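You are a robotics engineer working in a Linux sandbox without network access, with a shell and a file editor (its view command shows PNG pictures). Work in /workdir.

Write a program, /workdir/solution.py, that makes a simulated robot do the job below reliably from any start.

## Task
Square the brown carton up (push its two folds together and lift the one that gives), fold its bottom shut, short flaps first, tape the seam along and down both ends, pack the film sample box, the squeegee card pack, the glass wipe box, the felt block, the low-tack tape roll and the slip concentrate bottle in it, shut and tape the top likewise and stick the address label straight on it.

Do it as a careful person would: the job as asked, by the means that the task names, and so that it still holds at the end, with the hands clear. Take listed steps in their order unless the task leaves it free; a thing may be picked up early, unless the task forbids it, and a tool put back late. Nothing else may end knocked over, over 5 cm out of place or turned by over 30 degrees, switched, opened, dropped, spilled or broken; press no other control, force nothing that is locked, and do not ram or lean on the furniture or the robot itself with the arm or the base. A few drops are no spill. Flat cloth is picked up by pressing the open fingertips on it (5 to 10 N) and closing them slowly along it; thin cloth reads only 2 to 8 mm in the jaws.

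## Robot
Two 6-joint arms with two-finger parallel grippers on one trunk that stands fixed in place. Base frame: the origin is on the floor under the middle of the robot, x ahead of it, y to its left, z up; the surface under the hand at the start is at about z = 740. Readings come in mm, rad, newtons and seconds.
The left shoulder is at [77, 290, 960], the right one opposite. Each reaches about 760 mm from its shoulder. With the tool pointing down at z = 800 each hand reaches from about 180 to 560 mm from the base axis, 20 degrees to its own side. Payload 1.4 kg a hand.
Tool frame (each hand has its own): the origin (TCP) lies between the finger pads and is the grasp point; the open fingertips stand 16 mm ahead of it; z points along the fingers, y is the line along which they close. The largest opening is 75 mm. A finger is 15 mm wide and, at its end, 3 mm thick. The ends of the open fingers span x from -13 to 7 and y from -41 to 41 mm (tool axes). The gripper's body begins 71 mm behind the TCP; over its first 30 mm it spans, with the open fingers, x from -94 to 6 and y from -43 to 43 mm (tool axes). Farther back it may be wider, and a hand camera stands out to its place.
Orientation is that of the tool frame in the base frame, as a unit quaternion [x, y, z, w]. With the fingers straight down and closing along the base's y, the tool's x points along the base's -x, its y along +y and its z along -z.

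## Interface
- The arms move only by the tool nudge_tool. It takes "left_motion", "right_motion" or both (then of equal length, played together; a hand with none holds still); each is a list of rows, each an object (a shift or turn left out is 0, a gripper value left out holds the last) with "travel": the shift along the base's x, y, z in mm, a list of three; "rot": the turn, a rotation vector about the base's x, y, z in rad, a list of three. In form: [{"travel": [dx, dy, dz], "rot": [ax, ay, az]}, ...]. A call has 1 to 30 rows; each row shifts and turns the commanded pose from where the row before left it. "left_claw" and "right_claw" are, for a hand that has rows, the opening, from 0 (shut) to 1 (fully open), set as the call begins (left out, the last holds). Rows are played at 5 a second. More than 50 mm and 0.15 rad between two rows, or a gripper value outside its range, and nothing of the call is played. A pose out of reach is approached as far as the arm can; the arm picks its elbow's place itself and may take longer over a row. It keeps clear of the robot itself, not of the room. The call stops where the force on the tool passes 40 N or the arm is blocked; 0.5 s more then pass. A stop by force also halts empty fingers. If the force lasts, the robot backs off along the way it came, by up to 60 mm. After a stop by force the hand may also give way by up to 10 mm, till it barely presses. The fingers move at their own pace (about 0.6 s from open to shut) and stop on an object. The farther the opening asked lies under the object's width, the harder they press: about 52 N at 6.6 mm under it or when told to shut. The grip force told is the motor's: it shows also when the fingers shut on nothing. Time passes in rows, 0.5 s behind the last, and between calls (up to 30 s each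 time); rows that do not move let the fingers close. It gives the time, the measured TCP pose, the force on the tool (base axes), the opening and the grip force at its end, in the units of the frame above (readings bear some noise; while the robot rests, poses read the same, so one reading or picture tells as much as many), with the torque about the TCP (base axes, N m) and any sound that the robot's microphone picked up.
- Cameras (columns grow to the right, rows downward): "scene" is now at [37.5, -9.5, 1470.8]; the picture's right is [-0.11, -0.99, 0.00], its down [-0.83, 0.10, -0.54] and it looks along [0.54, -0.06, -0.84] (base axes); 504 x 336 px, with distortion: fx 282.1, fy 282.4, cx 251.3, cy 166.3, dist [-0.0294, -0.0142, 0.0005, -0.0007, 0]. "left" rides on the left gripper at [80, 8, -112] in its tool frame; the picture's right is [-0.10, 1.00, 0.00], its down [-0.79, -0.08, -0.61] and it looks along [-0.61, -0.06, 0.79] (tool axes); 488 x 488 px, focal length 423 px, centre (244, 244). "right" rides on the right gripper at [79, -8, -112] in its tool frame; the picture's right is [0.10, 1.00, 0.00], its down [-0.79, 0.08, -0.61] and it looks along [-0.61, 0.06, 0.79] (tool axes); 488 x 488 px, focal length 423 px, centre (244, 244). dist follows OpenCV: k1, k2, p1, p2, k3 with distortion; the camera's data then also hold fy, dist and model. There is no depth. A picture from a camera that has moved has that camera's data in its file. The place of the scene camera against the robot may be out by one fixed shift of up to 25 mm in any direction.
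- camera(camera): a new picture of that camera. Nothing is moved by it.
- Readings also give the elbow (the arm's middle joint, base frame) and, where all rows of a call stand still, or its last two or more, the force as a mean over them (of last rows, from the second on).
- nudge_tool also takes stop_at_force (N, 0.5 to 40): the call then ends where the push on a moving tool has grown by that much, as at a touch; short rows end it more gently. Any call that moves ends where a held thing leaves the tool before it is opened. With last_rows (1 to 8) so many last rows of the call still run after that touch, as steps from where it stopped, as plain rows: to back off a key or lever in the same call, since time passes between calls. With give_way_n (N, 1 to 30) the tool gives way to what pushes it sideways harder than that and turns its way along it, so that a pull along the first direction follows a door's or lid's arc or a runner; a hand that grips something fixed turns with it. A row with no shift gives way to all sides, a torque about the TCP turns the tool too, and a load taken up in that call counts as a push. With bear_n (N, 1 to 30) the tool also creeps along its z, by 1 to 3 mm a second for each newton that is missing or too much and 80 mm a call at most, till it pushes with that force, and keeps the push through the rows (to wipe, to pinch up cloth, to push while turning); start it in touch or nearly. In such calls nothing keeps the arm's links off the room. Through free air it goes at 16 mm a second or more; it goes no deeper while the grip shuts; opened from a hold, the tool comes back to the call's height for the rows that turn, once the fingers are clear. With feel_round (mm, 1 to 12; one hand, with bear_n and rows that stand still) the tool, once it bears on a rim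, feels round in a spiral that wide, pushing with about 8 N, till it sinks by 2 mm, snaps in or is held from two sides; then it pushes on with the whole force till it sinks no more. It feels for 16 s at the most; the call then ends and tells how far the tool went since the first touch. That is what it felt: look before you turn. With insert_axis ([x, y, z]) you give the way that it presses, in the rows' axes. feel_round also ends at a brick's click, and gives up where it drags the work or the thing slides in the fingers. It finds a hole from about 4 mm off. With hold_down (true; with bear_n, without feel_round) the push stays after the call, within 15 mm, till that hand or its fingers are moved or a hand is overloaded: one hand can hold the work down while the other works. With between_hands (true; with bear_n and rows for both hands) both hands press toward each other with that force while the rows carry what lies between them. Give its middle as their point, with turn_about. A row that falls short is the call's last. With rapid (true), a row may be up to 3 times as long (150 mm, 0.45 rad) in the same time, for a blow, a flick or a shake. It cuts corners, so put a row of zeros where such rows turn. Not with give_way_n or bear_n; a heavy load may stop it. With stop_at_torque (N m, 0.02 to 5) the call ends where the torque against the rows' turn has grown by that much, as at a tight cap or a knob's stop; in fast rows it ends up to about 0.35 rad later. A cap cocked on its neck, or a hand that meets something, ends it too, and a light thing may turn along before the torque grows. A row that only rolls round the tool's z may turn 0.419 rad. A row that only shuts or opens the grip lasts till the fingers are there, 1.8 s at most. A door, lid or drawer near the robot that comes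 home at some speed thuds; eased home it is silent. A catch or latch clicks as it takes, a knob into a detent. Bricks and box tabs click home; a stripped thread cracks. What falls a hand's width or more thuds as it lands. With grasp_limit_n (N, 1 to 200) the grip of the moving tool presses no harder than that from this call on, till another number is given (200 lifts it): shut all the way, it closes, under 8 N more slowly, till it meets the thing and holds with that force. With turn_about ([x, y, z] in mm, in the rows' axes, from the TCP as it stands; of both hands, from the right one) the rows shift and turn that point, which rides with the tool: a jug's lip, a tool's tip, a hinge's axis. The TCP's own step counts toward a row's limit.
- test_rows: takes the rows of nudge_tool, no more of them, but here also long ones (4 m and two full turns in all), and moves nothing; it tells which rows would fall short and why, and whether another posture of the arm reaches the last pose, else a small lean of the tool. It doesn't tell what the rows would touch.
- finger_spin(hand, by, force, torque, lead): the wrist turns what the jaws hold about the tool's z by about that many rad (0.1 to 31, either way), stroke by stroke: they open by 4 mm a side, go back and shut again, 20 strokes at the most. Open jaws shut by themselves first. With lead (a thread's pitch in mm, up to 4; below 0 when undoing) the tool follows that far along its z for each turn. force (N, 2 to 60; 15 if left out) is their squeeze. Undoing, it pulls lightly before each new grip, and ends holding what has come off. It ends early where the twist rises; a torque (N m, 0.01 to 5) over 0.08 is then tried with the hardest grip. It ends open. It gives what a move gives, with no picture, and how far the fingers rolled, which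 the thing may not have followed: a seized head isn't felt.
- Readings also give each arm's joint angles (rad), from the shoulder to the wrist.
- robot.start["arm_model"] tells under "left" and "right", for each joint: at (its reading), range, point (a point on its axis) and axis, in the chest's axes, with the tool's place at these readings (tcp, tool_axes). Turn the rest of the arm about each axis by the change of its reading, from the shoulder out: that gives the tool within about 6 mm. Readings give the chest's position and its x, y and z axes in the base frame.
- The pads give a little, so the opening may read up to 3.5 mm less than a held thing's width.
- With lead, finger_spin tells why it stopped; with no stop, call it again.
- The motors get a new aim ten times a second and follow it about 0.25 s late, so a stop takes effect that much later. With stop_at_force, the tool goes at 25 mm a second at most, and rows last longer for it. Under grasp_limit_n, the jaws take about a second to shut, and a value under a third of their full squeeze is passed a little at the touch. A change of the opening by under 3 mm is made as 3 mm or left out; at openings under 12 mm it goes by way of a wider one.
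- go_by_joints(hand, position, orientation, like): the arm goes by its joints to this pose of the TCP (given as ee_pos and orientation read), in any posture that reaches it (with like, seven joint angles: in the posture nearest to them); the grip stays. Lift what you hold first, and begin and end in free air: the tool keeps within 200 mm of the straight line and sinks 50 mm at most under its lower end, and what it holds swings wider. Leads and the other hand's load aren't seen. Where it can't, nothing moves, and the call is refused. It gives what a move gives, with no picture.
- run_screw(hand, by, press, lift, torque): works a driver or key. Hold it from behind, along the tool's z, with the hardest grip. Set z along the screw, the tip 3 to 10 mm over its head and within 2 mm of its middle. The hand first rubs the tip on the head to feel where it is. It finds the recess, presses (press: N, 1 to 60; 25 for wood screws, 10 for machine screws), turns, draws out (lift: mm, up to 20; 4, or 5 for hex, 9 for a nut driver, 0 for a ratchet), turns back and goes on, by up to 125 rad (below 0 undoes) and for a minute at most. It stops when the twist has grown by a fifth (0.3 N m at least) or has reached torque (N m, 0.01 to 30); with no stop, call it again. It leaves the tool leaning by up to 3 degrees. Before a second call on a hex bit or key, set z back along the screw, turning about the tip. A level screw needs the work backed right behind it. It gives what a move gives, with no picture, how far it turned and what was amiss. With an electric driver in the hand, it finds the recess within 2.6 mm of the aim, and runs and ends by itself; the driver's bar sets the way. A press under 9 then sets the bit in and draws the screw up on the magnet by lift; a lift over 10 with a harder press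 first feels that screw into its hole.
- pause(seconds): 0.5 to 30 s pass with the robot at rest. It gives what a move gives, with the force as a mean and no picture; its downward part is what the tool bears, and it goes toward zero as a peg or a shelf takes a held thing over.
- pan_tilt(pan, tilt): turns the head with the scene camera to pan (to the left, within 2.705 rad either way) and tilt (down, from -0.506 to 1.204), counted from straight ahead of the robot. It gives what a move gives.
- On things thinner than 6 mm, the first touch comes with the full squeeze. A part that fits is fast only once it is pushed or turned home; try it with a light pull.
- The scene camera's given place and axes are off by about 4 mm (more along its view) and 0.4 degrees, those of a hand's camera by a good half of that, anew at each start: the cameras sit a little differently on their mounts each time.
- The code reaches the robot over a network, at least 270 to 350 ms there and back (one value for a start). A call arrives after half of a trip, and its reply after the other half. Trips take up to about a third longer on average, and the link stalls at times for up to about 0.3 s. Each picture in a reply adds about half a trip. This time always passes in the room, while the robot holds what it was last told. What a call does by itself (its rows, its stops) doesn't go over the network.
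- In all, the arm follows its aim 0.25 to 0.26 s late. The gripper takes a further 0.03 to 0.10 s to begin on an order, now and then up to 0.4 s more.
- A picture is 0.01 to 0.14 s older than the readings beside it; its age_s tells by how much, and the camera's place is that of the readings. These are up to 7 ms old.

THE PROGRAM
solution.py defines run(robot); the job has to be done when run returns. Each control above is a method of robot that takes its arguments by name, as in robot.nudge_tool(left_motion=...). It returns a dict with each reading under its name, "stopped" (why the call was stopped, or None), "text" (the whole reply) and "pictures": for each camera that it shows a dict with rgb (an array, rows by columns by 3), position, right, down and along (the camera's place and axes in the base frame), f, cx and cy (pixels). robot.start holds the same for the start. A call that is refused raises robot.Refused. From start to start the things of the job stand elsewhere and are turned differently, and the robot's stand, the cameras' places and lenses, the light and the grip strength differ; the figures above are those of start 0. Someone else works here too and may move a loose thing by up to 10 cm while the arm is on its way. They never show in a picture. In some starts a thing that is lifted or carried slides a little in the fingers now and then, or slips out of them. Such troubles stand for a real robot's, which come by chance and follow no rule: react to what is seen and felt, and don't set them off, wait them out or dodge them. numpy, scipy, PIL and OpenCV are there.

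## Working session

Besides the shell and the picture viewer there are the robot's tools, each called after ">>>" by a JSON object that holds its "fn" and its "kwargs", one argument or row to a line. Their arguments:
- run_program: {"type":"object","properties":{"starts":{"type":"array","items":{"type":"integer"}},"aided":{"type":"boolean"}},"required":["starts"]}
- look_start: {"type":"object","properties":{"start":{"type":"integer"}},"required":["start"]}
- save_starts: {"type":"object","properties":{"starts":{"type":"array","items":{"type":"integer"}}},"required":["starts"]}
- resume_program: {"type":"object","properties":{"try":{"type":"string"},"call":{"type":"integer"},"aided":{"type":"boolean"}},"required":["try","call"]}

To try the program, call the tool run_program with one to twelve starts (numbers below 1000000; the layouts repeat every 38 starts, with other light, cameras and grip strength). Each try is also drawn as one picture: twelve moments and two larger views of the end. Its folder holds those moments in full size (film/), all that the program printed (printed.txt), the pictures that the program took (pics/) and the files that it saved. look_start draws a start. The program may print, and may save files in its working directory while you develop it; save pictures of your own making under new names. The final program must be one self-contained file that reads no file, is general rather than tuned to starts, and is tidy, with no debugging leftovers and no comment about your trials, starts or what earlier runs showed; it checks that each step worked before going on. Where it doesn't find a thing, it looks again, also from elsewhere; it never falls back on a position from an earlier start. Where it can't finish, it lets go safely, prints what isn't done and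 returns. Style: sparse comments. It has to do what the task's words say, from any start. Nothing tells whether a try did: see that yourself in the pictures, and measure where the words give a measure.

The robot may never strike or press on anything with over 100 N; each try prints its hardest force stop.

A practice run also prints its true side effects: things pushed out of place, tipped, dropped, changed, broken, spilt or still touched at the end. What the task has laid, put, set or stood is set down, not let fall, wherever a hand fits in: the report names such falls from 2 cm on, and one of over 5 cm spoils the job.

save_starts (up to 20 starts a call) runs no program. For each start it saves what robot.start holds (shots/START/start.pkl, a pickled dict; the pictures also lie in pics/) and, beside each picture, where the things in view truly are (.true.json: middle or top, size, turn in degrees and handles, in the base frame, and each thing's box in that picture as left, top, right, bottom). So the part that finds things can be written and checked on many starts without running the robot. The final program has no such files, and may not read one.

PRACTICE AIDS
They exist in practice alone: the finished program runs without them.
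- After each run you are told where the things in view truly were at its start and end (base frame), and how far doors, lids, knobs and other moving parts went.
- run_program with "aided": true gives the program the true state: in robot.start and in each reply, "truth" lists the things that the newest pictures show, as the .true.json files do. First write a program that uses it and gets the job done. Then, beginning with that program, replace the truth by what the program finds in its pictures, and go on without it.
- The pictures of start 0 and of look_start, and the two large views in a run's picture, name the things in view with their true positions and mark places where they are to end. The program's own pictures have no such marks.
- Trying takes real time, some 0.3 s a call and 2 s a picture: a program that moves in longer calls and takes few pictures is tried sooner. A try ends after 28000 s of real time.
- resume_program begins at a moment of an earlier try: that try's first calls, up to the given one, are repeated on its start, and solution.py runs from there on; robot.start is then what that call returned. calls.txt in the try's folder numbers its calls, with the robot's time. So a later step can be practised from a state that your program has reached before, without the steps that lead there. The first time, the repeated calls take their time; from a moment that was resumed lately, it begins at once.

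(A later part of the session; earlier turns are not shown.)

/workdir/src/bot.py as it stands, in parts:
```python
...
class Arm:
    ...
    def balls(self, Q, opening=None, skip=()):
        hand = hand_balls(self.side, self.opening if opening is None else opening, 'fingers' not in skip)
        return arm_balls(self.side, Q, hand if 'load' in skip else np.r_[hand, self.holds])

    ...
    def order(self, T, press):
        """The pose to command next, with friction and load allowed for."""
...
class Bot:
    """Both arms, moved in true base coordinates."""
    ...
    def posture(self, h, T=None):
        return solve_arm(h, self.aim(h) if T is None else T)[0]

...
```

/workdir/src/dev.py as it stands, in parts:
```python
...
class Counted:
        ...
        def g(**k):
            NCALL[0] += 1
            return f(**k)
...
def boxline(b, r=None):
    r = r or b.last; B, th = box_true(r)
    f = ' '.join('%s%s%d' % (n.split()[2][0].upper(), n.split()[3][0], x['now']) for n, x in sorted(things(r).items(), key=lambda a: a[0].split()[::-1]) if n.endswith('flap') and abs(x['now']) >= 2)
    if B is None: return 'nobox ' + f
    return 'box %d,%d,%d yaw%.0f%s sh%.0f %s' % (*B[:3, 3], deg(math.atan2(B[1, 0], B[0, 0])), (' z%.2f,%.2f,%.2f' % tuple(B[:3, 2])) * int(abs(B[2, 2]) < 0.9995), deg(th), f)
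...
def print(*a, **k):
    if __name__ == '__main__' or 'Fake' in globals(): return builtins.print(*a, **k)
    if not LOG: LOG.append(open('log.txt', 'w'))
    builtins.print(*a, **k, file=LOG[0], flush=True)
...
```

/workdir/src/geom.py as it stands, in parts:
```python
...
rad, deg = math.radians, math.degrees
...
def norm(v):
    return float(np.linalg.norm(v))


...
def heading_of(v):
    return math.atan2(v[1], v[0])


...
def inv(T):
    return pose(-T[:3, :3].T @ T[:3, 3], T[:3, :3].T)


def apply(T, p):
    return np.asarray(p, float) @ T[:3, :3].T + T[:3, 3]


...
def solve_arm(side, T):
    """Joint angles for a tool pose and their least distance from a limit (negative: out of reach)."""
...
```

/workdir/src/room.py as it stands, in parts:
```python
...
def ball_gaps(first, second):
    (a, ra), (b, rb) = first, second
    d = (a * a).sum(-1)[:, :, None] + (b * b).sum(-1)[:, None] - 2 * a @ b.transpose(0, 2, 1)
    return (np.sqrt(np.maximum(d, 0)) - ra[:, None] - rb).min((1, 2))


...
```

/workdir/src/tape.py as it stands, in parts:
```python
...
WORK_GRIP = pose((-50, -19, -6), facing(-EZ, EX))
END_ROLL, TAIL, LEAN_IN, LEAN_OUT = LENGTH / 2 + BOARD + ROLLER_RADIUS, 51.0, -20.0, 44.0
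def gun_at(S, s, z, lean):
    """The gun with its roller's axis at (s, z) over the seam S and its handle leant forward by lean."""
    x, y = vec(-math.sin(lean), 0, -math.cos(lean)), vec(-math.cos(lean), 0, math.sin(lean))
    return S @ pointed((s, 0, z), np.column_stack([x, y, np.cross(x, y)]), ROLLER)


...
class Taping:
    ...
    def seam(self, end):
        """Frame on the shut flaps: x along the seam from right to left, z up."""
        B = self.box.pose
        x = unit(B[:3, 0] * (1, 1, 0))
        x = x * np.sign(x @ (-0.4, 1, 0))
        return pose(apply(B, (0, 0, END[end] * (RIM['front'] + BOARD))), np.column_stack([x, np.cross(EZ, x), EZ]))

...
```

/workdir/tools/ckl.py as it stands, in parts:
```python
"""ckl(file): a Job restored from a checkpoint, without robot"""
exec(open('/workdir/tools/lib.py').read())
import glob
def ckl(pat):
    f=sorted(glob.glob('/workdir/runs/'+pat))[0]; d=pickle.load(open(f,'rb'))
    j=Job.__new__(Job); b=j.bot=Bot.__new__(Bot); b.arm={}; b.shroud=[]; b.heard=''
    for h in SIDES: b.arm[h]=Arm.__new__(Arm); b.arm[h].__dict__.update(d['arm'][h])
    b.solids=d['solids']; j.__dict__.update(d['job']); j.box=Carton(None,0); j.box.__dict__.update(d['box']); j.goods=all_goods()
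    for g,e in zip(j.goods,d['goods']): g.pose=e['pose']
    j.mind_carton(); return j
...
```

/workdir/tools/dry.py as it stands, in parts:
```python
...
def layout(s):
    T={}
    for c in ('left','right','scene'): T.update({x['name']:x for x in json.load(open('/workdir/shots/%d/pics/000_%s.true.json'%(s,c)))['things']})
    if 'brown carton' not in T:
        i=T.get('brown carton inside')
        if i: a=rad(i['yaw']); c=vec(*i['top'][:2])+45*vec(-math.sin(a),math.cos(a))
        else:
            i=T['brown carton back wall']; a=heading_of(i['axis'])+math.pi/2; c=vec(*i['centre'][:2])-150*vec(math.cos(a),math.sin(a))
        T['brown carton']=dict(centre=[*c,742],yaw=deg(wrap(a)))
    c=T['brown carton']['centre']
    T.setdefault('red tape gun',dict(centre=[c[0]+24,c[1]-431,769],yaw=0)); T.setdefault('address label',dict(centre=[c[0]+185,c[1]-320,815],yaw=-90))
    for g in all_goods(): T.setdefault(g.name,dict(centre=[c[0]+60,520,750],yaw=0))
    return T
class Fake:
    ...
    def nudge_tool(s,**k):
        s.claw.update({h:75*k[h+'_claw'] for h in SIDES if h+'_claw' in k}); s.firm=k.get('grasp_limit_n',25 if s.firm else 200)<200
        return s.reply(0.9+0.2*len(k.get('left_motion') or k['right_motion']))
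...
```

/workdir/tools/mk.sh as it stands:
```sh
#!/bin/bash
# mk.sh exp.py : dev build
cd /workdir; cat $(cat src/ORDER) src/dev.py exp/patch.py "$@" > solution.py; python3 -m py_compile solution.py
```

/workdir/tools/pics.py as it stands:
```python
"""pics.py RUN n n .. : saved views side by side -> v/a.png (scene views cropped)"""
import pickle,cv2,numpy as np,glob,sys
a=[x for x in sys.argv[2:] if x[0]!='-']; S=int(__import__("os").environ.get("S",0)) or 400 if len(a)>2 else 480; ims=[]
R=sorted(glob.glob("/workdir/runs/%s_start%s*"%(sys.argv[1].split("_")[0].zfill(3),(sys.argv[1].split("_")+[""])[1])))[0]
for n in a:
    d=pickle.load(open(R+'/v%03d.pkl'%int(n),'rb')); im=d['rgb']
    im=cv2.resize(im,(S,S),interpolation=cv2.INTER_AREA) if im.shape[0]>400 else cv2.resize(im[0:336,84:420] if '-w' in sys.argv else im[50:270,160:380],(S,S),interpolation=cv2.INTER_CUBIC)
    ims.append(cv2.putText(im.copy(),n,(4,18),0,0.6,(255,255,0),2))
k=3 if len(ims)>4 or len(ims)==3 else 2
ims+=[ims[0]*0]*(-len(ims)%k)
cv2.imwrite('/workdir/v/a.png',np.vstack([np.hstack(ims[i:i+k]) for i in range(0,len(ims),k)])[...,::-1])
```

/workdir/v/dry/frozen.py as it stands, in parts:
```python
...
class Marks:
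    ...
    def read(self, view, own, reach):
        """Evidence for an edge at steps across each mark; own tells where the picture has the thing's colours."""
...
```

```bash
cd /workdir && cat > /tmp/a.py <<'E'
import pickle,glob,sys,re,numpy as np,cv2
exec(open('/workdir/tools/lib.py').read())
np.set_printoptions(precision=1,suppress=True,linewidth=200)
ims=[]
for s in range(48,54):
    log=open('runs/075_start%d/log.txt'%s).read()
    for m in re.finditer(r'gun held v(\d+)',log):
        d=pickle.load(open('runs/075_start%d/v%03d.pkl'%(s,int(m[1])),'rb')); g=d['truth']['red tape gun']
        G=d['at']['right']@inv(WORK_GRIP)
        c=apply(d['gauge'],g['centre']); hd=apply(d['gauge'],g['handles'][0])
        seg=log[m.end():]; seg=seg[:seg.index('roll (-125.5, -9)')]
        print(s,m[1],'rips',seg.count('rip'),'centre',apply(inv(G),c),'handle',apply(inv(G),hd),'h-c',G[:3,:3].T@(hd-c),'tilt',g['tilt'],'%.1f'%deg(math.acos(G[2,2])),'yaw',g['yaw'],'%.1f'%deg(heading_of(G[:3,0])))
        if (s,int(m[1])) in ((53,55),(53,63),(49,56),(50,127),(52,55),(50,143)): ims.append(cv2.putText(cv2.resize(d['rgb'],(400,400)).copy(),'%d %s'%(s,m[1]),(4,18),0,0.6,(255,255,0),2))
cv2.imwrite('v/a.png',np.vstack([np.hstack(ims[:3]),np.hstack(ims[3:])])[...,::-1])
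E
python3 /tmp/a.py
```

```text
48 57 rips 2 centre [4.2 0.2 2.3] handle [-89.2 -18.4   2.9] h-c [-93.4 -18.6   0.5] tilt 91 89.9 yaw 135.0 136.6
48 110 rips 3 centre [ 0.4 -0.9  2.3] handle [-92.7 -19.7   3.3] h-c [-93.2 -18.8   1.1] tilt 91 90.2 yaw 138.0 140.3
48 119 rips 6 centre [-18.3  -2.1   2.2] handle [-111.2  -18.7    4. ] h-c [-92.9 -16.6   1.8] tilt 91 90.1 yaw 137.0 139.1
48 126 rips 3 centre [-10.3  -1.    1.4] handle [-103.5  -19.7    2.5] h-c [-93.2 -18.7   1.1] tilt 91 89.7 yaw 137.0 138.4
48 133 rips 3 centre [-1.  -0.7  0.9] handle [-94.6 -18.4   1.6] h-c [-93.6 -17.8   0.7] tilt 91 90.0 yaw 137.0 137.7
49 56 rips 3 centre [ 2.1 -2.4  1.8] handle [-90.5 -20.1   3.6] h-c [-92.6 -17.7   1.8] tilt 90 89.4 yaw 137.0 139.6
49 111 rips 3 centre [ 2.7 -2.6  2.5] handle [-90.4 -21.5   3.2] h-c [-93.1 -18.8   0.7] tilt 90 89.8 yaw 138.0 140.1
50 55 rips 3 centre [ 1.  -3.8 -5.3] handle [-92.1 -22.3   1.1] h-c [-93.1 -18.6   6.4] tilt 94 90.1 yaw 124.0 135.5
50 62 rips 3 centre [-0.3 -4.   1. ] handle [-93.8 -22.    1.5] h-c [-93.6 -18.    0.5] tilt 90 89.7 yaw 135.0 135.8
50 119 rips 0 centre [-0.5 -5.1 -1.3] handle [-94.4 -22.7  -0.4] h-c [-93.9 -17.6   0.9] tilt 89 88.0 yaw 147.0 148.3
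50 127 rips 0 centre [-1.7 -4.3 -0.4] handle [-94.7 -23.3   0.5] h-c [-93.  -19.    0.9] tilt 91 90.0 yaw 140.0 141.8
50 135 rips 1 centre [-1.4 -4.3  0.5] handle [-94.7 -22.6   1.7] h-c [-93.3 -18.4   1.2] tilt 90 89.7 yaw 138.0 138.7
50 143 rips 3 centre [ 0.4 -4.1 -2. ] handle [-92.9 -22.3   2.9] h-c [-93.3 -18.2   4.8] tilt 93 89.9 yaw 126.0 136.9
51 57 rips 2 centre [ 4.  -2.3  6.6] handle [-89.3 -20.7   8.5] h-c [-93.3 -18.3   1.9] tilt 91 89.6 yaw 133.0 135.2
51 111 rips 3 centre [ 1.4 -2.6  5.6] handle [-92.  -21.1   7.7] h-c [-93.4 -18.5   2.1] tilt 90 89.3 yaw 130.0 132.3
51 124 rips 3 centre [ 3.9 -2.7  6. ] handle [-89.6 -20.5   7.6] h-c [-93.5 -17.7   1.7] tilt 91 90.4 yaw 123.0 126.4
52 55 rips 3 centre [ 1.  -0.3  5.6] handle [-92.  -19.3   7.1] h-c [-93.  -19.    1.4] tilt 91 89.9 yaw 136.0 137.6
52 62 rips 3 centre [ 1.3 -0.8  4.7] handle [-92.2 -18.4   4.8] h-c [-93.5 -17.6   0.1] tilt 90 90.0 yaw 137.0 138.1
52 69 rips 3 centre [-1.6 -0.1  2.7] handle [-94.7 -19.    3.2] h-c [-93.1 -18.9   0.5] tilt 90 89.8 yaw 137.0 139.2
52 121 rips 4 centre [ 3.2 -0.1  3.9] handle [-89.5 -19.8   5. ] h-c [-92.7 -19.7   1. ] tilt 91 90.0 yaw 140.0 143.0
53 55 rips 0 centre [ 1.2 -2.5 -3.3] handle [-91.1 -20.6   8.1] h-c [-92.3 -18.   11.4] tilt 96 89.2 yaw 115.0 135.3
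53 63 rips 3 centre [ 1.2 -2.4  3.9] handle [-92.3 -20.4   4.6] h-c [-93.6 -18.    0.7] tilt 90 89.2 yaw 134.0 135.0
53 118 rips 1 centre [ 2.5 -2.2 -4.7] handle [-89.6 -20.9   6. ] h-c [-92.1 -18.7  10.8] tilt 95 89.5 yaw 115.0 133.7
53 126 rips 3 centre [ 3.7 -2.6  3.3] handle [-89.7 -20.6   4.4] h-c [-93.4 -18.    1.1] tilt 90 89.3 yaw 132.0 134.3
```

View /workdir/v/a.png

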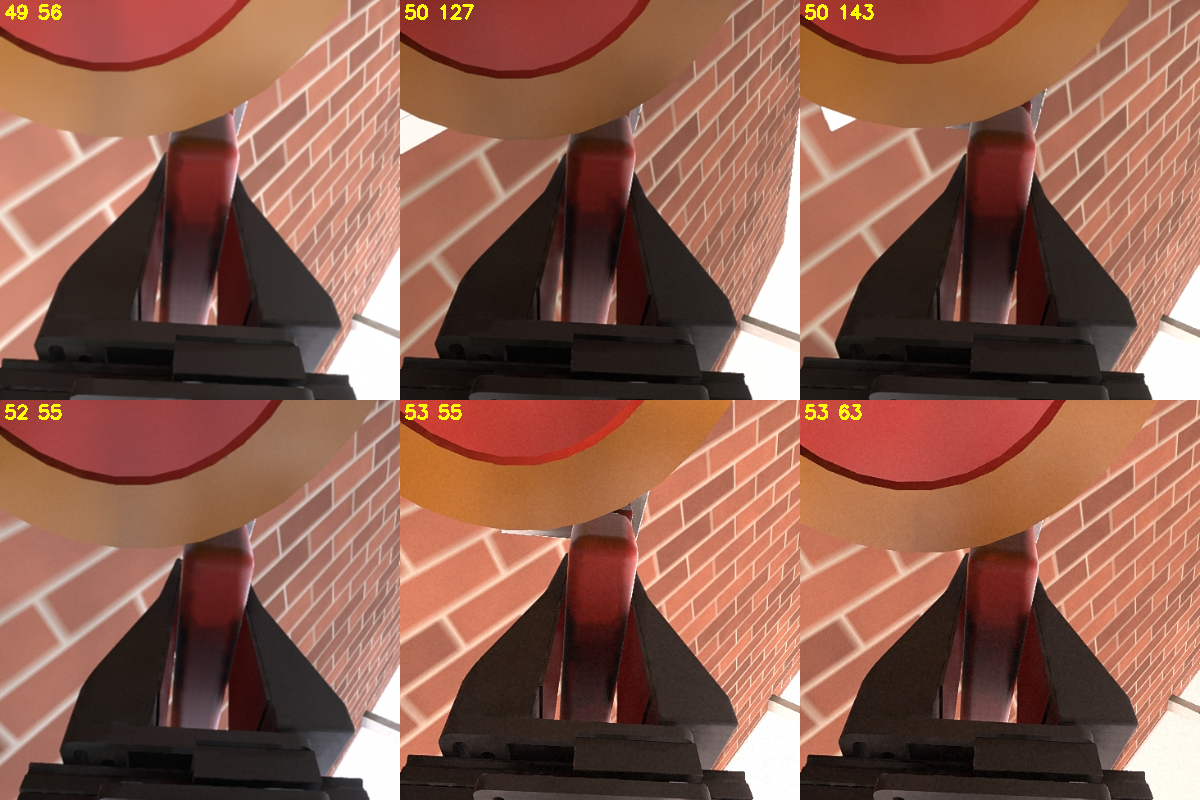

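```bash
cd /workdir && W=230 tools/lg 75_48 'roll \\(102, 12\\).*792' 'CK gun top 1[45]' | grep -v -E "stock|poster" | head -60
```

```text
 roll (102, 12) [99. -0. 13.] F [ 1. 4. 10.] box 420,-71,792 yaw-39
 choose hold the carton [24.3, 0, 120, 35, 120]
CK side 1328s call +635
 INHAND [1329.8] red tape [ 56. -19. -11.] -> [ 52. -18. -11.] w21.8
 >> [1329.8] right hand out of reach, approached as far as the arm can: row 3 (row 3: the arm would meet the other arm; short by 11.0 mm and 0.035 rad)
fold and tape the top: the roller has left its track
CK trouble 1330s call +636
 >> [1330.8] right hand out of reach, approached as far as the arm can: row 1 (row 1: the arm would meet the other arm; short by 39.0 mm and 0.122 rad)
 >> [1334.8] heard: snap
 INHAND [1341.3] red tape [ 52. -18. -11.] -> [ 51. -16. -6.] w21.8
 INHAND [1347.7] red tape [ 51. -16. -6.] -> [ 56. -14. -9.] w21.8
survey v112 1360s 0.96 0.99 87 at 408,-69,794 y-36 sh89 Ft90/? Bt90/90 Lt90/? Rt90/?
survey v113 1360s 0.96 0.99 86 at 408,-69,794 y-36 sh89 Ft90/? Bt90/90 Lt90/? Rt90/?
 tape shown v113 True 1.0 37
 clasps [(2, [0.0, 0.71, 0.71], 45), (-1, [0.67, -0.67, 0.32], 25)]
 clasps [(12, [-0.27, 0.73, 0.63], 55), (11, [0.0, 0.84, 0.54], 45)]
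 clasps [(16, [0.27, -0.73, 0.63], 55), (18, [0.0, -0.71, 0.71], 45)]
 choose move the carton [20.3]
survey v114 1370s 0.94 0.99 62 at 409,-70,794 y-36 sh89 Ft90/? Bt90/90 Lt90/90 Rt90/90
 clasped 1379s box 419,-64,792 yaw-36 sh90 Rb89 Bt90 Lt90 Rt90 | l e-1,3,-2 F-6,8,4 r e0,-1,-3 F6,-2,-3 
 tips [-4 0 -2] [-2 -1 -2] 1380s box 421,-71,792 yaw-38 sh90 Rb89 Bt90 Lt90 Rt90 | l e-3,1,-3 F-5,4,2 r e-2,-1,-4 F5,-3,-2 
 tips [-4 2 -2] [-3 0 -3] 1381s box 426,-75,792 yaw-39 sh90 Rb89 Bt90 Lt90 Rt90 | l e-4,2,-4 F-5,4,1 r e-4,-1,-5 F5,-3,-3 
 tips [-4 3 -2] [-2 2 -3] 1382s box 432,-79,792 yaw-41 sh90 Rb89 Bt90 Lt89 Rt90 | l e-5,2,-5 F-4,2,-1 r e-4,0,-7 F4,-3,-3 
survey v115 1387s 0.95 0.99 63 at 423,-86,794 y-41 sh89 Ft90/? Bt90/? Lt90/89 Rt90/89
 confirm v116 0.76 0.90 [ 417. -532. 769.]
 gun gripped w21.8 1406s box 432,-79,792 yaw-41 sh90 Bb90 Bt90 Ft90 Lt89 | l e-3,4,-3 F0,2,3 r e-1,3,-2 F1,-1,-3 
CK gun top 1407s call +675
```

```bash
cd /workdir && W=150 tools/lg 75_51 'CK side 13' 'CK held' | grep -v -E "stock|poster" | head -60; python3 tools/pics.py 075_51 111 112 113 117 118 125 -w
```

```text
CK side 1341s call +635
 INHAND [1342.8] red tape [ 55. -16. -13.] -> [ 50. -19. -12.] w21.8
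 roll (103, 12) [104. 1. 13.] F [2. 4. 7.] box 421,-86,792 yaw-47
 roll (127.5, -10) [130. -3. -10.] F [3. 4. 6.] box 421,-86,792 yaw-47
 >> [1350.7] heard: rip
 roll (125.5, -10) [123. -2. -9.] F [7. 4. 7.] box 421,-86,792 yaw-47
 >> [1352.6] heard: rip
 roll (125.5, -33) [121. -0. -33.] F [7. 1. 6.] box 421,-86,792 yaw-47
 >> [1355.3] heard: rip
 roll (125.5, -51.0) [122. -1. -50.] F [8. 3. 7.] box 421,-86,792 yaw-47
CK down 1355s call +643
 >> [1357.0] heard: snap
 roll (128.7, -51.0) [124. -1. -52.] F [5. 3. 7.] box 421,-86,792 yaw-47
 roll (150.5, -51.0) [150. 1. -55.] F [3. 4. 7.] box 421,-86,792 yaw-47
 >> [1368.1] heard: thud, thud, thud
 INHAND [1384.1] red tape [ 50. -19. -12.] -> [ 51. -20. -9.] w21.8
survey v112 1396s 0.04 0.01 -71 at 540,-68,794 y-38 sh89 | err [ 257 -563 2] r[ 0 0 -42] sh0 Ft90/90 Bt90/90 Lt90/89 Rt90/89
 tape shown v112 False 0.0 5
fold and tape the top: the tape does not lie along the whole seam and down the end
CK trouble 1396s call +659
survey v114 1401s 0.00 0.00 -84 at 417,-86,794 y-45 sh89 | err [ 134 -581 2] r[ 0 0 -49] sh0 Ft90/90 Bt90/90 Lt90/89 Rt90/89
survey v115 1401s 0.19 0.16 -30 at 688,35,794 y-36 sh89 | err [ 405 -459 2] r[ 0 0 -39] sh0 Ft90/90 Bt90/90 Lt90/89 Rt90/89
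survey v117 1401s 0.18 0.10 -48 at 602,-68,794 y0 sh89 | err [ 319 -563 2] r[ 0 0 -4] sh0 Ft90/90 Bt90/90 Lt90/89 Rt90/89
survey v117 1401s 0.85 0.97 70 at 283,490,794 y2 sh89 | err [ 0 -4 2] r[0 0 0] sh0 Ft90/90 Bt90/90 Lt90/89 Rt90/89
survey v117 1401s 0.55 0.95 8 at 257,476,818 y-3 sh89 | err [-26 -18 26] r[-90 0 -5] sh0 Ft90/90 Bt90/90 Lt90/89 Rt90/89
survey v117 1401s 0.85 0.97 70 at 283,490,794 y2 sh89 | err [ 0 -4 2] r[0 0 0] sh0 Ft90/90 Bt90/90 Lt90/89 Rt90/89
survey v117 1401s 0.70 0.94 6 at 257,467,818 y3 sh89 | err [-26 -27 26] r[-90 -5 1] sh0 Ft90/90 Bt90/90 Lt90/89 Rt90/89
survey v117 1401s 0.67 0.89 11 at 319,527,794 y-89 sh89 | err [36 33 2] r[ 0 0 -92] sh0 Ft90/90 Bt90/90 Lt90/89 Rt90/89
survey v117 1401s 0.37 0.88 -19 at 315,527,818 y-88 sh89 | err [32 33 26] r[-72 67 -70] sh0 Ft90/90 Bt90/90 Lt90/89 Rt90/89
survey v117 1401s 0.67 0.89 11 at 319,527,794 y-89 sh89 | err [36 33 2] r[ 0 0 -92] sh0 Ft90/90 Bt90/90 Lt90/89 Rt90/89
survey v117 1401s 0.50 0.81 8 at 316,496,818 y-90 sh89 | err [33 2 26] r[-71 68 -72] sh0 Ft90/90 Bt90/90 Lt90/89 Rt90/89
survey v117 1401s 0.85 0.97 70 at 283,490,794 y2 sh89 | err [ 0 -4 2] r[0 0 0] sh0 Ft90/90 Bt90/90 Lt90/89 Rt90/89
survey v117 1401s 0.55 0.95 8 at 257,476,818 y-3 sh89 | err [-26 -18 26] r[-90 0 -5] sh0 Ft90/90 Bt90/90 Lt90/89 Rt90/89
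survey v118 1401s 0.85 0.97 70 at 283,490,794 y2 sh89 | err [ 0 -4 2] r[0 0 0] sh0 Ft90/90 Bt90/90 Lt90/89 Rt90/89
 tape shown v118 True 0.45121951219512196 5
 clasps [(-2, [-0.25, -0.68, 0.69], 65), (-402, [-0.51, -0.51, 0.69], 65)]
 clasps [(-3, [-0.0, -0.72, 0.69], 65), (-329, [-0.55, -0.55, 0.63], 55)]
 clasps [(12, [0.59, -0.59, 0.54], 45), (-5, [-0.22, -0.6, 0.77], 55)]
 choose move the carton [4.3]
survey v119 1422s 0.78 0.96 68 at 283,489,794 y2 sh89 | err [ 0 -4 2] r[0 0 0] sh0 Ft90/90 Bt90/90 Lt90/89 Rt90/89
 >> [1423.5] right hand out of reach, approached as far as the arm can: row 1 (row 1: the arm would meet the robot's body; short by 4.0 mm and 0.0 rad
 >> [1424.7] right hand out of reach, approached as far as the arm can: row 1 (row 1: the arm would meet the robot's body; short by 8.0 mm and 0.017 r
 >> [1425.8] right hand out of reach, approached as far as the arm can: row 1 (row 1: the arm would meet the robot's body; short by 6.0 mm and 0.017 r
 clasped 1426s box 286,494,792 yaw3 sh89 Bb90 Fb90 Rb89 Bt90 Ft90 Lt89 Rt89 | 
 tips [7 6 5] [ -6 3 -11] 1433s box 322,305,792 yaw-24 sh89 Bb90 Fb90 Bt90 Ft90 Lt89 Rt89 | l e7,6,5 F2,8,1 r e-6,3,-11 F-2,-6,-1 
 tips [6 0 5] [-4 2 -7] 1440s box 371,112,792 yaw-40 sh89 Bb89 Fb89 Bt90 Ft90 Lt89 Rt89 | l e8,0,7 F4,6,1 r e-7,3,-13 F-6,-7,0 
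 tips [0 3 4] [-1 1 -4] 1448s box 419,-75,792 yaw-53 sh89 Bb89 Fb89 Bt89 Ft90 Lt89 Rt89 | l e5,1,9 F4,7,2 r e-6,3,-13 F-5,-4,-1 
survey v120 1452s 0.95 0.99 81 at 415,-76,794 y-53 sh89 Ft90/90 Bt90/89 Lt90/89 Rt90/89
survey v120 1452s 0.03 0.01 -36 at 299,395,794 y-6 sh89 | err [-116 472 2] r[ 0 0 47] sh0 Ft90/90 Bt90/89 Lt90/89 Rt90/89
survey v120 1452s 0.95 0.99 81 at 415,-76,794 y-53 sh89 Ft90/90 Bt90/89 Lt90/89 Rt90/89
 confirm v121 0.90 0.93 [ 378. -457. 769.]
 gun gripped w21.8 1475s box 419,-76,792 yaw-54 sh88 Fb89 Rb89 Bt89 Ft90 Lt89 Rt89 | l e5,-1,11 F-3,4,2 r e-1,-1,-3 F2,-1,-6 
CK gun top 1477s call +694
 INHAND [1485.9] red tape [ 53. -19. -9.] -> [ 54. -16. -12.] w21.8
survey v122 1486s 0.93 1.00 73 at 415,-76,794 y-53 sh89 Ft90/90 Bt90/89 Lt90/89 Rt90/89
 seam held 1495s box 419,-76,792 yaw-53 sh89 Bb90 Bt89 Ft90 Lt89 | l e-15,16,2 F-5,7,25 r e-1,2,-3 F0,0,1 
survey v123 1495s 0.94 0.99 63 at 415,-77,794 y-52 sh89 Ft90/90 Bt90/89 Lt90/89 Rt90/?
 gun held v124 w 21.8
CK held 1495s call +705
```

View /workdir/v/a.png

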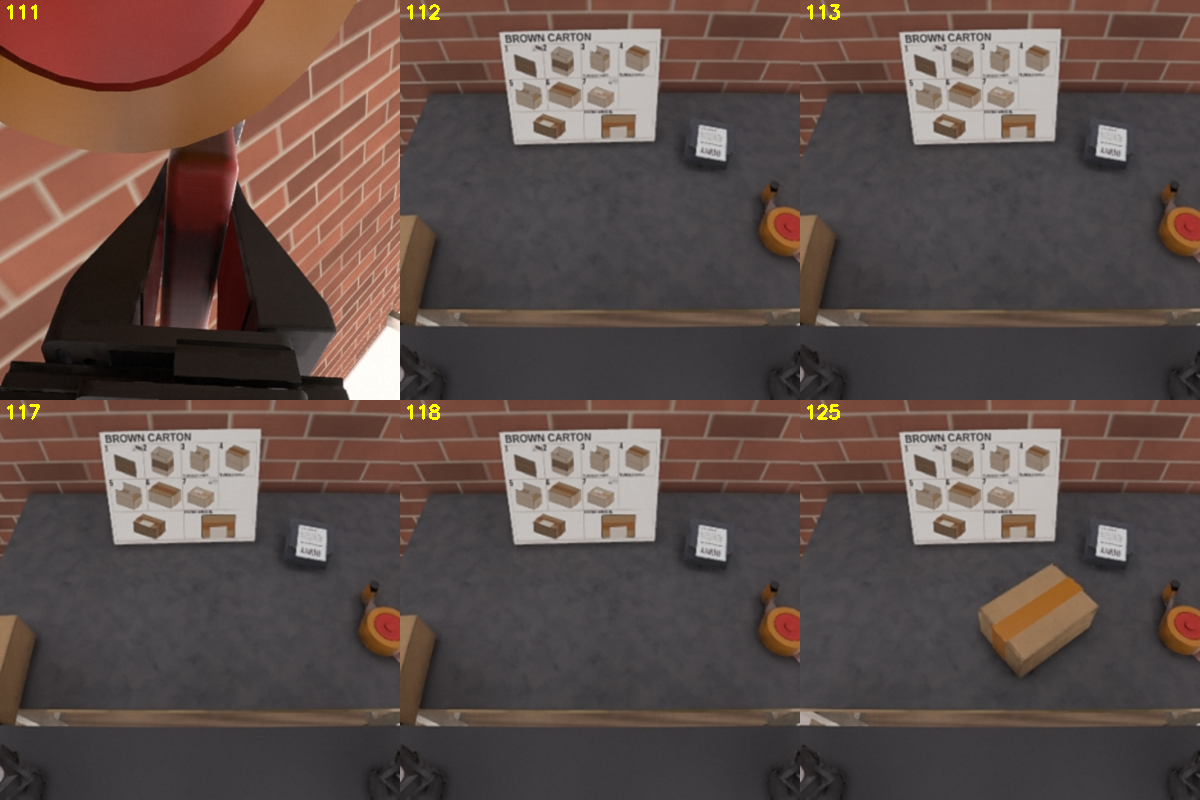

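```bash
cd /workdir && sed -n '628,662p' runs/075_start51/calls.txt | cut -c1-260; ls runs/075_start51/film; W=200 tools/lg 75_51 'CK held 1[23]' 'CK side' | head -40
```

```text
628 1318.1 s nudge_tool
629 1322.8 s nudge_tool
630 1327.0 s nudge_tool
631 1331.7 s nudge_tool
632 1333.0 s nudge_tool
633 1337.7 s nudge_tool
634 1339.6 s nudge_tool
635 1341.3 s nudge_tool
636 1342.8 s nudge_tool
637 1343.9 s nudge_tool
638 1347.3 s nudge_tool
639 1349.1 s nudge_tool
640 1350.7 s nudge_tool
641 1352.6 s nudge_tool
642 1353.7 s nudge_tool
643 1355.3 s nudge_tool
644 1357.0 s nudge_tool
645 1358.7 s nudge_tool
646 1359.8 s nudge_tool
647 1361.5 s nudge_tool
648 1363.4 s nudge_tool
649 1368.1 s nudge_tool
650 1373.3 s nudge_tool
651 1378.0 s nudge_tool
652 1382.7 s nudge_tool
653 1384.1 s nudge_tool
654 1385.6 s nudge_tool
655 1386.9 s nudge_tool
656 1389.5 s nudge_tool
657 1391.0 s nudge_tool
658 1395.9 s nudge_tool
659 1396.2 s camera
660 1398.5 s nudge_tool
661 1399.6 s nudge_tool
662 1400.7 s nudge_tool
00_0s.png
01_398s.png
02_831s.png
03_936s.png
04_1085s.png
05_1223s.png
06_1396s.png
07_1410s.png
08_1616s.png
09_1654s.png
10_1733s.png
11_1779s.png
CK held 1281s call +607
 roll (-125.5, -51.0) [-128. -1. -51.] F [-0. -2. -2.] box 420,-86,792 yaw-47
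 >> [1291.8] heard: rip
 roll (-125.5, -51.0) [-127. -1. -50.] F [-5. -3. -2.] box 420,-86,792 yaw-47
 >> [1293.6] heard: rip
 roll (-125.5, -30) [-126. 1. -32.] F [-5. -2. -2.] box 420,-86,792 yaw-47
 >> [1296.2] heard: rip
 roll (-125.5, -9) [-125. 2. -10.] F [-5. -2. -2.] box 420,-86,792 yaw-47
 roll (-125.5, -9) [-126. 2. -10.] F [-0. -2. -2.] box 420,-86,792 yaw-47
 roll (-103, 15) [-102. -1. 17.] F [ 0. -2. -1.] box 420,-86,792 yaw-47
 >> [1304.2] heard: rip
 roll (-102, 12) [-102. 1. 10.] F [ 0. -3. 2.] box 420,-86,792 yaw-47
 >> [1306.5] heard: rip
 roll (-85, 12) [-85. -1. 10.] F [-0. -3. 4.] box 420,-86,792 yaw-47
 >> [1310.5] heard: rip
 roll (-45, 12) [-43. -2. 11.] F [-0. -5. 4.] box 420,-86,792 yaw-47
 INHAND [1313.8] red tape [ 52. -17. -11.] -> [ 55. -16. -13.] w21.8
 >> [1313.8] heard: rip, rip
 roll (8, 12) [ 9. -1. 13.] F [-1. -8. 3.] box 420,-86,792 yaw-47
 >> [1327.0] heard: rip, rip, rip
 roll (60, 12) [61. -3. 13.] F [-1. 2. 11.] box 421,-86,792 yaw-47
 >> [1331.7] heard: rip, rip
 roll (102, 12) [101. -0. 11.] F [ 1. 2. 10.] box 421,-86,792 yaw-47
 choose hold the carton [23.2, 0, 120, 55, 120]
CK side 1341s call +635
```

```bash
cd /workdir && cat > exp/peek.py <<'E'
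def run(robot):
    S=robot.start; b=Bot(robot)
    def show(t):
        r=robot.camera(camera='scene'); b.last=r
        builtins.print(t, r['left_ee_pos'], r['left_contact_force'], r['left_width'], r['right_ee_pos'], r['right_contact_force'], boxline(b))
        robot.camera(camera='left')
    builtins.print(S['text'][-300:])
    show('start')
    robot.nudge_tool(left_motion=[{'travel':[0,0,15]}]*4)
    show('up')
E
tools/mk.sh exp/peek.py
```

```text
(no output)
```

>>> {"fn": "resume_program", "kwargs": {
  "try": "075_start51",
  "call": 648,
  "aided": true
}}

```text
start 51: the program crashed; ended at 1364 s after 1 calls; force stops 0; side effects: kit carton front top is still touched; kit gun is still touched; picture: runs/076_start51/film.png
truly, at the start (base frame, mm): brown carton middle [395.0, -4.0, 742.0], turned -56.0 degrees; film sample box middle [476.0, 229.0, 758.0], turned 13.0 degrees; brown carton inside top [358.0, -29.0, 818.0], turned -56.0 degrees; squeegee card pack middle [590.0, 26.0, 749.0], turned -2.0 degrees; glass wipe box middle [387.0, 476.0, 754.0], turned 11.0 degrees; felt block middle [286.0, 188.0, 752.0], turned -119.0 degrees; low-tack tape roll middle [388.0, 324.0, 749.0], turned 74.0 degrees; slip concentrate bottle middle [557.0, 121.0, 775.0], turned 156.0 degrees; address label middle [644.0, -292.0, 815.0], turned -104.0 degrees; brown carton left bottom flap middle [305.0, -22.0, 748.0], turned to 0.0 degrees (shut 90.0, open 0.0); brown carton front bottom flap middle [321.0, -53.0, 742.0], turned to 0.0 degrees (shut 90.0, open 0.0); brown carton left wall middle [375.0, 25.0, 748.0], turned to 2.0 degrees (shut 90.0, open 0.0); brown carton back bottom flap middle [404.0, -178.0, 751.0], turned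 to 0.0 degrees (shut 90.0, open 0.0); brown carton left top flap middle [446.0, 72.0, 748.0], turned to 0.0 degrees (shut 90.0, open 0.0); brown carton back wall middle [478.0, -129.0, 751.0], turned to 178.0 degrees (shut 90.0, open 0.0); brown carton front top flap middle [469.0, 45.0, 742.0], turned to 0.0 degrees (shut 90.0, open 0.0)
truly, at the end (base frame, mm): brown carton middle [485.0, -19.0, 835.0], turned -47.0 degrees; film sample box middle [392.0, -65.0, 776.0], turned -45.0 degrees; squeegee card pack middle [441.0, -39.0, 782.0], turned -45.0 degrees; felt block middle [406.0, -91.0, 805.0], turned 136.0 degrees; low-tack tape roll middle [471.0, -144.0, 768.0], turned -3.0 degrees; slip concentrate bottle middle [443.0, -64.0, 822.0], turned 130.0 degrees; address label middle [644.0, -292.0, 815.0], turned -104.0 degrees; brown carton front top flap middle [448.0, -54.0, 872.0], turned to 90.3 degrees (shut 90.0, open 0.0); red tape gun middle [270.0, 61.0, 968.0], turned -43.0 degrees; brown carton left top flap middle [372.0, -25.0, 857.0], turned to 89.9 degrees (shut 90.0, open 0.0); brown carton back top flap middle [395.0, -106.0, 849.0], turned to 90.1 degrees (shut 90.0, open 0.0); brown carton left wall middle [356.0, 12.0, 812.0], turned to 89.1 degrees (shut 90.0, open 0.0); brown carton left bottom flap middle [393.0, -6.0, 768.0], turned to 89.7 degrees (shut 90.0, open 0.0); brown carton back wall middle [380.0, -121.0, 790.0], turned to 90.9 degrees (shut 90.0, open 0.0); label feeder middle [669.0, -299.0, 777.0], turned -104.0 degrees; carton leaflet middle [805.0, 60.0, 873.0], turned -88.0 degrees
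truly, parts that move: brown carton left bottom flap turns from 90 (shut) to 0 (open) degrees: 0 at the start, 0 to 99.8 on the way, 89.7 at the end; brown carton front bottom flap turns from 90 (shut) to 0 (open) degrees: 0 at the start, 0 to 90.7 on the way, 90 at the end; brown carton left wall turns from 90 (shut) to 0 (open) degrees: 2 at the start, 2 to 135 on the way, 89.1 at the end; brown carton back bottom flap turns from 90 (shut) to 0 (open) degrees: 0 at the start, -17.2 to 90.3 on the way, 90 at the end; brown carton left top flap turns from 90 (shut) to 0 (open) degrees: 0 at the start, 0 to 121 on the way, 89.9 at the end; brown carton back wall turns from 90 (shut) to 0 (open) degrees: 178 at the start, 45 to 178 on the way, 90.9 at the end; brown carton front top flap turns from 90 (shut) to 0 (open) degrees: 0 at the start, -12.5 to 90.3 on the way, 90.3 at the end; brown carton back top flap turns from 90 (shut) to 0 (open) degrees: 0 at the start, -1.2 to 90.4 on the way, 90.1 at the end
99]
right_elbow: [68.0, -241.0, 1220.9]
left joints allow a turn about the tool's z of: [1.92, -2.269]
right joints allow a turn about the tool's z of: [2.618, -1.396]
chest position: [-0.0, 0.1, 960.0]
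chest axes: [[1.0, 0.0, -0.0001], [0.0, 1.0, 0.0], [0.0001, 0.0, 1.0]]
head pan, tilt: [0.0, 1.0]
Traceback (most recent call last):
  File "solution.py", line 3209, in run
    show('start')
    ~~~~^^^^^^^^^
  File "solution.py", line 3206, in show
    builtins.print(t, r['left_ee_pos'], r['left_contact_force'], r['left_width'], r['right_ee_pos'], r['right_contact_force'], boxline(b))
                      ~^^^^^^^^^^^^^^^
KeyError: 'left_ee_pos'
```

```bash
cd /workdir && python3 -c "
import cv2,numpy as np
a=cv2.imread('runs/076_start51/film.png'); print(a.shape); cv2.imwrite('v/a.png',a[-400:])"
```

```text
(1000, 1280, 3)
```

View /workdir/v/a.png

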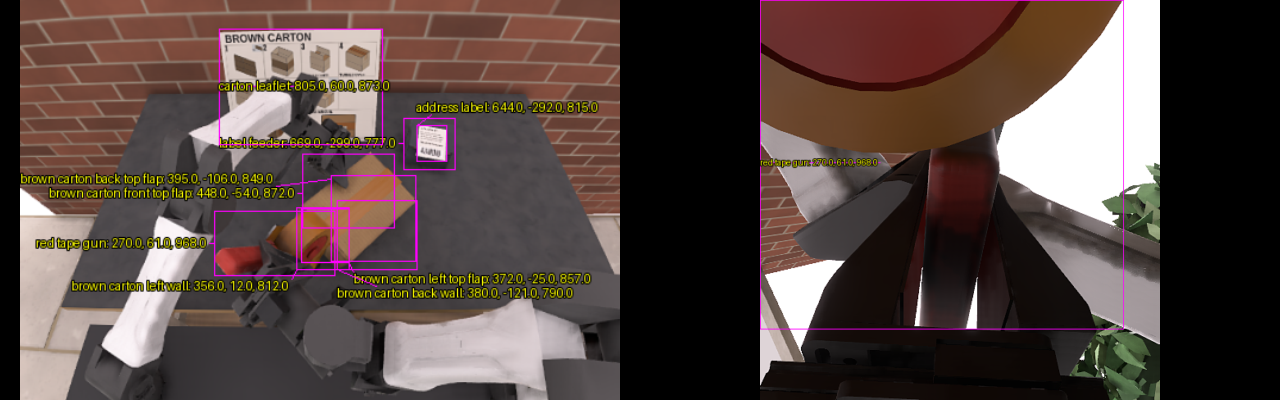

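```bash
cd /workdir
cat tools/ckl.py; cat src/room.py | sed -n 1,129p; cat > /tmp/a.py <<'E'
import sys; sys.path.insert(0,'/workdir/tools')
from ckl import *
for f in ['075_start48/ck_1328*side*','075_start51/ck_1341*side*','075_start49/ck_*side*']:
    j=ckl(f); b=j.bot; L,R=b.arm['left'],b.arm['right']
    S=j.seam('top')
    ql=[b.posture('left'),solve_arm('left',L.sent)[0]]; qr=[b.posture('right'),solve_arm('right',R.sent)[0]]
    print(f,'lead',(L.sent-L.aim)[:3,3],(R.sent-R.aim)[:3,3], np.degrees(ql[1]-ql[0]), np.degrees(qr[1]-qr[0]))
    R.order(gun_at(S,103,12,rad(32))@j.gun_grip,np.zeros(3)); qr.append(solve_arm('right',R.sent)[0])
    print([[round(float(ball_gaps(R.balls(q,22,['load']),L.balls(p,0))[0])) for q in qr] for p in ql], np.degrees(qr[0]), np.degrees(ql[0]))
E
python3 /tmp/a.py
```

```text
"""ckl(file): a Job restored from a checkpoint, without robot"""
exec(open('/workdir/tools/lib.py').read())
import glob
def ckl(pat):
    f=sorted(glob.glob('/workdir/runs/'+pat))[0]; d=pickle.load(open(f,'rb'))
    j=Job.__new__(Job); b=j.bot=Bot.__new__(Bot); b.arm={}; b.shroud=[]; b.heard=''
    for h in SIDES: b.arm[h]=Arm.__new__(Arm); b.arm[h].__dict__.update(d['arm'][h])
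    b.solids=d['solids']; j.__dict__.update(d['job']); j.box=Carton(None,0); j.box.__dict__.update(d['box']); j.goods=all_goods()
    for g,e in zip(j.goods,d['goods']): g.pose=e['pose']
    j.mind_carton(); return j
print=builtins.print


# ---------------------------------------------------------------- keeping clear

BODY = [(pose((-30, 0, 700)), vec(200, 410, 170)), (pose((0, 0, 1200)), vec(45, 45, 400))] + [(pose((70, y, 940)), vec(58, 58, 80)) for y in (300, -300)]
REACH = vec(450, 450, 350, 220, 190, 110)


def block(T, low, high):
    """A solid box given by two corners in the frame T."""
    low, high = np.asarray(low, float), np.asarray(high, float)
    return T @ pose((low + high) / 2), abs(high - low) / 2


def beads(solids, size):
    """Balls that fill the solids: rows of x, y, z, radius."""
    out = []
    for T, half in solids:
        n = np.maximum(1, np.round(2 * half / size)).astype(int)
        cells = np.stack(np.meshgrid(*[(2 * np.arange(k) + 1) / k - 1 for k in n]), -1).reshape(-1, 3) * half
        out += [np.c_[apply(T, cells), np.full(len(cells), 0.8 * norm(half / n))]]
    return np.concatenate(out)


def hand_balls(side, opening, fingers=True):
    w, c = opening / 2, 8 * SIGN[side]
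    balls = [(-44, 0, -135, 32), (-44, 0, -105, 33), (5, c, -122, 11), (30, c, -120, 11), (55, c, -118, 11), (86, c, -118, 19)]
    for s in (-1, 1):
        balls += [(x, 24 * s, -72, 25) for x in (-72, -44, -16)] + [(x, s * (w + 12), -52, 17) for x in (-72, -40, -8)]
        balls += [(-8, s * (w + 6), -27, 15), (-32, s * (w + 4), -31, 11), (-6, s * (w + 1), -6, 10), (0, s * w, 10, 6)] * fingers
    return np.array(balls, float)


def arm_balls(side, Q, tool):
    """Centres and radii of the balls that stand for an arm, for many postures at once."""
    s = SIGN[side]
    q = np.atleast_2d(Q).T[..., None]
    r = np.cos(q[0]) * EX - s * np.sin(q[0]) * EY
    t = s * np.sin(q[0]) * EX + np.cos(q[0]) * EY

    def along(a):
        return r * np.sin(a) + EZ * np.cos(a)
    shoulder = vec(60, s * 300, 960) + 20 * r
    elbow = shoulder + UPPER * along(q[1])
    knee = elbow + 60 * along(q[1] + q[2] - math.pi / 2)
    wrist = elbow + FORE * along(q[1] + q[2] - FORE_BEND)
    a, yaw, roll = q[1] + q[2] + q[3], s * (q[4] - math.pi / 2), -s * q[5]
    link, back = along(a), along(a - math.pi / 2)
    palm = wrist + WRIST * link
    across, z = t * np.cos(yaw) - link * np.sin(yaw), link * np.cos(yaw) + t * np.sin(yaw)
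    axes = np.stack([across * np.sin(roll) - back * np.cos(roll), across * np.cos(roll) + back * np.sin(roll), z], 1)
    links = [(shoulder + (elbow - shoulder) * k, 42) for k in (0.5, 0.75)] + [(elbow, 48), (knee, 42)]
    links += [(knee + (wrist - knee) * k, 33) for k in (0.2, 0.4, 0.6, 0.8, 1)]
    links += [((wrist + palm) / 2, 33), (palm, 35), (palm + 45 * back, 32), (palm + 72 * back, 33)]
    centres = np.concatenate([np.stack([p for p, _ in links], 1), palm[:, None] + (tool[:, :3] + TOOL) @ axes], 1)
    return centres, np.r_[[k for _, k in links], tool[:, 3]]


def distances(points, solids):
    """Distance of each point from the nearest solid (negative inside)."""
    best = np.full(points.shape[:-1], 1e3)
    for T, half in solids:
        d = abs((points - T[:3, 3]) @ T[:3, :3]) - half
        best = np.minimum(best, np.sqrt((np.maximum(d, 0) ** 2).sum(-1)) + np.minimum(d.max(-1), 0))
    return best


def ball_gaps(first, second):
    (a, ra), (b, rb) = first, second
    d = (a * a).sum(-1)[:, :, None] + (b * b).sum(-1)[:, None] - 2 * a @ b.transpose(0, 2, 1)
    return (np.sqrt(np.maximum(d, 0)) - ra[:, None] - rb).min((1, 2))


def line(a, b, step=18.0):
    return np.linspace(a, b, 2 + int(norm((b - a) * REACH) / step))


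def find_way(start, goal, free):
    """Joint-space corners of a path from start to goal on which free() holds, or None."""
    def joins(a, b):
        return free(line(a, b)).all()
    if joins(start, goal):
        return [start, goal]
    rng = np.random.default_rng(1)
    trees = [([start], [-1]), ([goal], [-1])]

    def grow(tree, target):
        nodes, parents = tree
        k = int(np.argmin((((np.array(nodes) - target) * REACH) ** 2).sum(1)))
        steps = line(nodes[k], target)[:40]
        good = int(np.argmin(np.r_[free(steps), False])) - 1
        if good < 1:
            return False
        for i in [*range(6, good, 6), good]:
            nodes.append(steps[i])
            parents.append(k)
            k = len(nodes) - 1
        return np.allclose(nodes[-1], target)

    def branch(tree):
        k, out = len(tree[0]) - 1, []
        while k >= 0:
            out.append(tree[0][k])
            k = tree[1][k]
        return out
    for n in range(900):
        spread = 0.3 + n / 400
        target = start + (goal - start) * rng.random() + rng.normal(size=6) * spread
        size = len(trees[n % 2][0])
        grow(trees[n % 2], np.clip(target, LOW + 0.1, HIGH - 0.1))
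        if len(trees[n % 2][0]) > size and grow(trees[1 - n % 2], trees[n % 2][0][-1]):
            path = branch(trees[0])[::-1] + branch(trees[1])[1:]
            break
    else:
        return None
    for _ in range(60):
        if len(path) < 3:
            break
        i, j = sorted(rng.choice(len(path) - 1, 2, replace=False))
        a, b = (path[k] + (path[k + 1] - path[k]) * rng.random() for k in (i, j))
        if joins(a, b):
            path = path[:i + 1] + [a, b] + path[j + 1:]
    k = 0
    while k + 2 < len(path):
        if joins(path[k], path[k + 2]):
            del path[k + 1]
        else:
            k += 1
    return path
075_start48/ck_1328*side* lead [-14.6  30.4 -75. ] [-6.5  4.2 15.2] [ 0.7  5.4  4.5 -1.2  9.1 -1.2] [ 1.  -1.  -0.2 -2.1  0.3  2.4]
[[93, 81, 63], [74, 64, 54]] [ 67.6 -12.9 150.6 -47.7 107.1 -32. ] [30.9 55.5 54.6 55.6 57.7 -4.5]
075_start51/ck_1341*side* lead [ -9.1  35.9 -87.1] [-3.   1.2  1. ] [-0.6  7.9 -0.1  2.6 11.8  2. ] [ 0.1 -0.7 -0.   0.6 -0.2  3. ]
[[80, 78, 77], [68, 67, 70]] [ 68.9  -6.9 145.9 -49.  114.8 -32. ] [ 26.3  62.4  50.4  52.7  36.3 -12.3]
075_start49/ck_*side* lead [-16.   31.3 -86.5] [-4.8  3.7  3.8] [ 0.5  5.5  4.1 -0.1 12.  -0.6] [ 1.2  0.2 -0.1 -1.7  1.9  4.1]
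[[101, 95, 88], [85, 79, 80]] [ 66.4  -9.9 148.4 -48.4 108.  -32. ] [25.7 57.4 60.6 42.9 37.4 -6.4]
```

```bash
cd /workdir && cat > /tmp/a.py <<'E'
import sys; sys.path.insert(0,'/workdir/tools')
from ckl import *
import glob
for f in sorted(glob.glob('runs/075_start*/ck_*side*')):
    j=ckl(f[5:]); b=j.bot; L,R=b.arm['left'],b.arm['right']
    S=j.seam('top' if j.taped else 'bottom')
    ql=[b.posture('left'),solve_arm('left',L.sent)[0]]; qr=[b.posture('right'),solve_arm('right',R.sent)[0]]
    R.order(gun_at(S,103,12,rad(32))@j.gun_grip,np.zeros(3)); qr.append(solve_arm('right',R.sent)[0])
    (a,ra),(c,rc)=R.balls(qr[2],22,['load']),L.balls(ql[1],0)
    D=np.linalg.norm(a[0][:,None]-c[0][None],axis=2)-ra[:,None]-rc; i,k=np.unravel_index(D.argmin(),D.shape)
    print(f[14:26],[[round(float(ball_gaps(R.balls(q,22,sk),L.balls(p,0))[0])) for q in qr] for sk in (['load'],[]) for p in ql], i,k,a[0][i].round(),c[0][k].round(), 'F',)
E
python3 /tmp/a.py; grep -h -o "would meet the other arm.*" runs/*/log.txt | wc -l;  grep -l "would meet the other arm" runs/*/log.txt runs/*/printed.txt
```

```text
48/ck_1328.2 [[93, 81, 63], [74, 64, 54], [52, 58, 27], [48, 55, 48]] 38 3 [ 269.   61. 1108.] [ 299.  153. 1140.] F
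48/ck_1566.8 [[97, 86, 88], [81, 71, 77], [59, 66, 61], [58, 65, 74]] 38 3 [ 290.   52. 1105.] [ 322.  171. 1127.] F
48/ck_1709.9 [[110, 106, 96], [98, 95, 92], [41, 48, 19], [47, 43, 58]] 38 4 [ 296.   54. 1107.] [ 339.  176. 1130.] F
48/ck_626.6_ [[108, 108, 95], [96, 97, 97], [42, 50, 17], [56, 56, 66]] 38 4 [ 296.   41. 1181.] [ 322.  173. 1160.] F
49/ck_1335.7 [[101, 95, 88], [85, 79, 80], [63, 66, 61], [63, 66, 80]] 38 3 [ 288.   53. 1092.] [ 322.  171. 1128.] F
49/ck_623.7_ [[93, 89, 91], [86, 83, 89], [74, 77, 63], [74, 76, 78]] 38 3 [ 289.   46. 1170.] [ 301.  181. 1153.] F
50/ck_1677.8 [[103, 106, 102], [93, 94, 87], [38, 43, 29], [41, 54, 44]] 38 5 [ 305.   70. 1069.] [ 376.  171. 1094.] F
50/ck_617.8_ [[99, 100, 87], [84, 89, 82], [42, 47, 27], [50, 59, 49]] 38 5 [ 317.   63. 1144.] [ 376.  168. 1129.] F
50/ck_755.3_ [[100, 104, 94], [84, 90, 88], [42, 47, 29], [49, 60, 53]] 38 5 [ 317.   56. 1145.] [ 375.  167. 1129.] F
51/ck_1341.3 [[80, 78, 77], [68, 67, 70], [53, 56, 65], [60, 62, 70]] 38 3 [ 298.   57. 1087.] [ 330.  170. 1101.] F
51/ck_1558.7 [[71, 71, 68], [71, 71, 70], [33, 33, 5], [31, 28, 30]] 38 6 [ 316.   80. 1084.] [ 354.  181. 1068.] F
51/ck_667.9_ [[106, 107, 89], [100, 102, 95], [48, 56, 19], [65, 69, 55]] 38 4 [ 303.   59. 1164.] [ 331.  189. 1159.] F
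52/ck_1550.5 [[99, 99, 83], [81, 85, 74], [56, 53, 53], [53, 49, 43]] 28 5 [ 286.   33. 1088.] [ 367.  111. 1096.] F
52/ck_612.1_ [[104, 105, 104], [95, 97, 101], [41, 39, 28], [47, 52, 53]] 38 5 [ 301.   34. 1149.] [ 353.  164. 1140.] F
52/ck_758.9_ [[89, 90, 94], [82, 83, 94], [68, 67, 50], [70, 67, 66]] 38 4 [ 301.   31. 1149.] [ 343.  155. 1126.] F
52/ck_905.6_ [[105, 107, 106], [97, 99, 104], [39, 37, 27], [47, 52, 54]] 38 5 [ 304.   29. 1150.] [ 353.  163. 1139.] F
53/ck_1542.5 [[101, 99, 95], [92, 90, 86], [42, 49, 27], [48, 49, 43]] 38 5 [ 289.   64. 1081.] [ 372.  158. 1094.] F
53/ck_686.5_ [[100, 99, 92], [88, 86, 90], [43, 49, 27], [55, 55, 51]] 38 5 [ 291.   54. 1154.] [ 361.  161. 1137.] F
3
runs/075_start48/log.txt
runs/075_start49/log.txt
runs/026_start15/printed.txt
runs/035_start15/printed.txt
runs/054_start15/printed.txt
```

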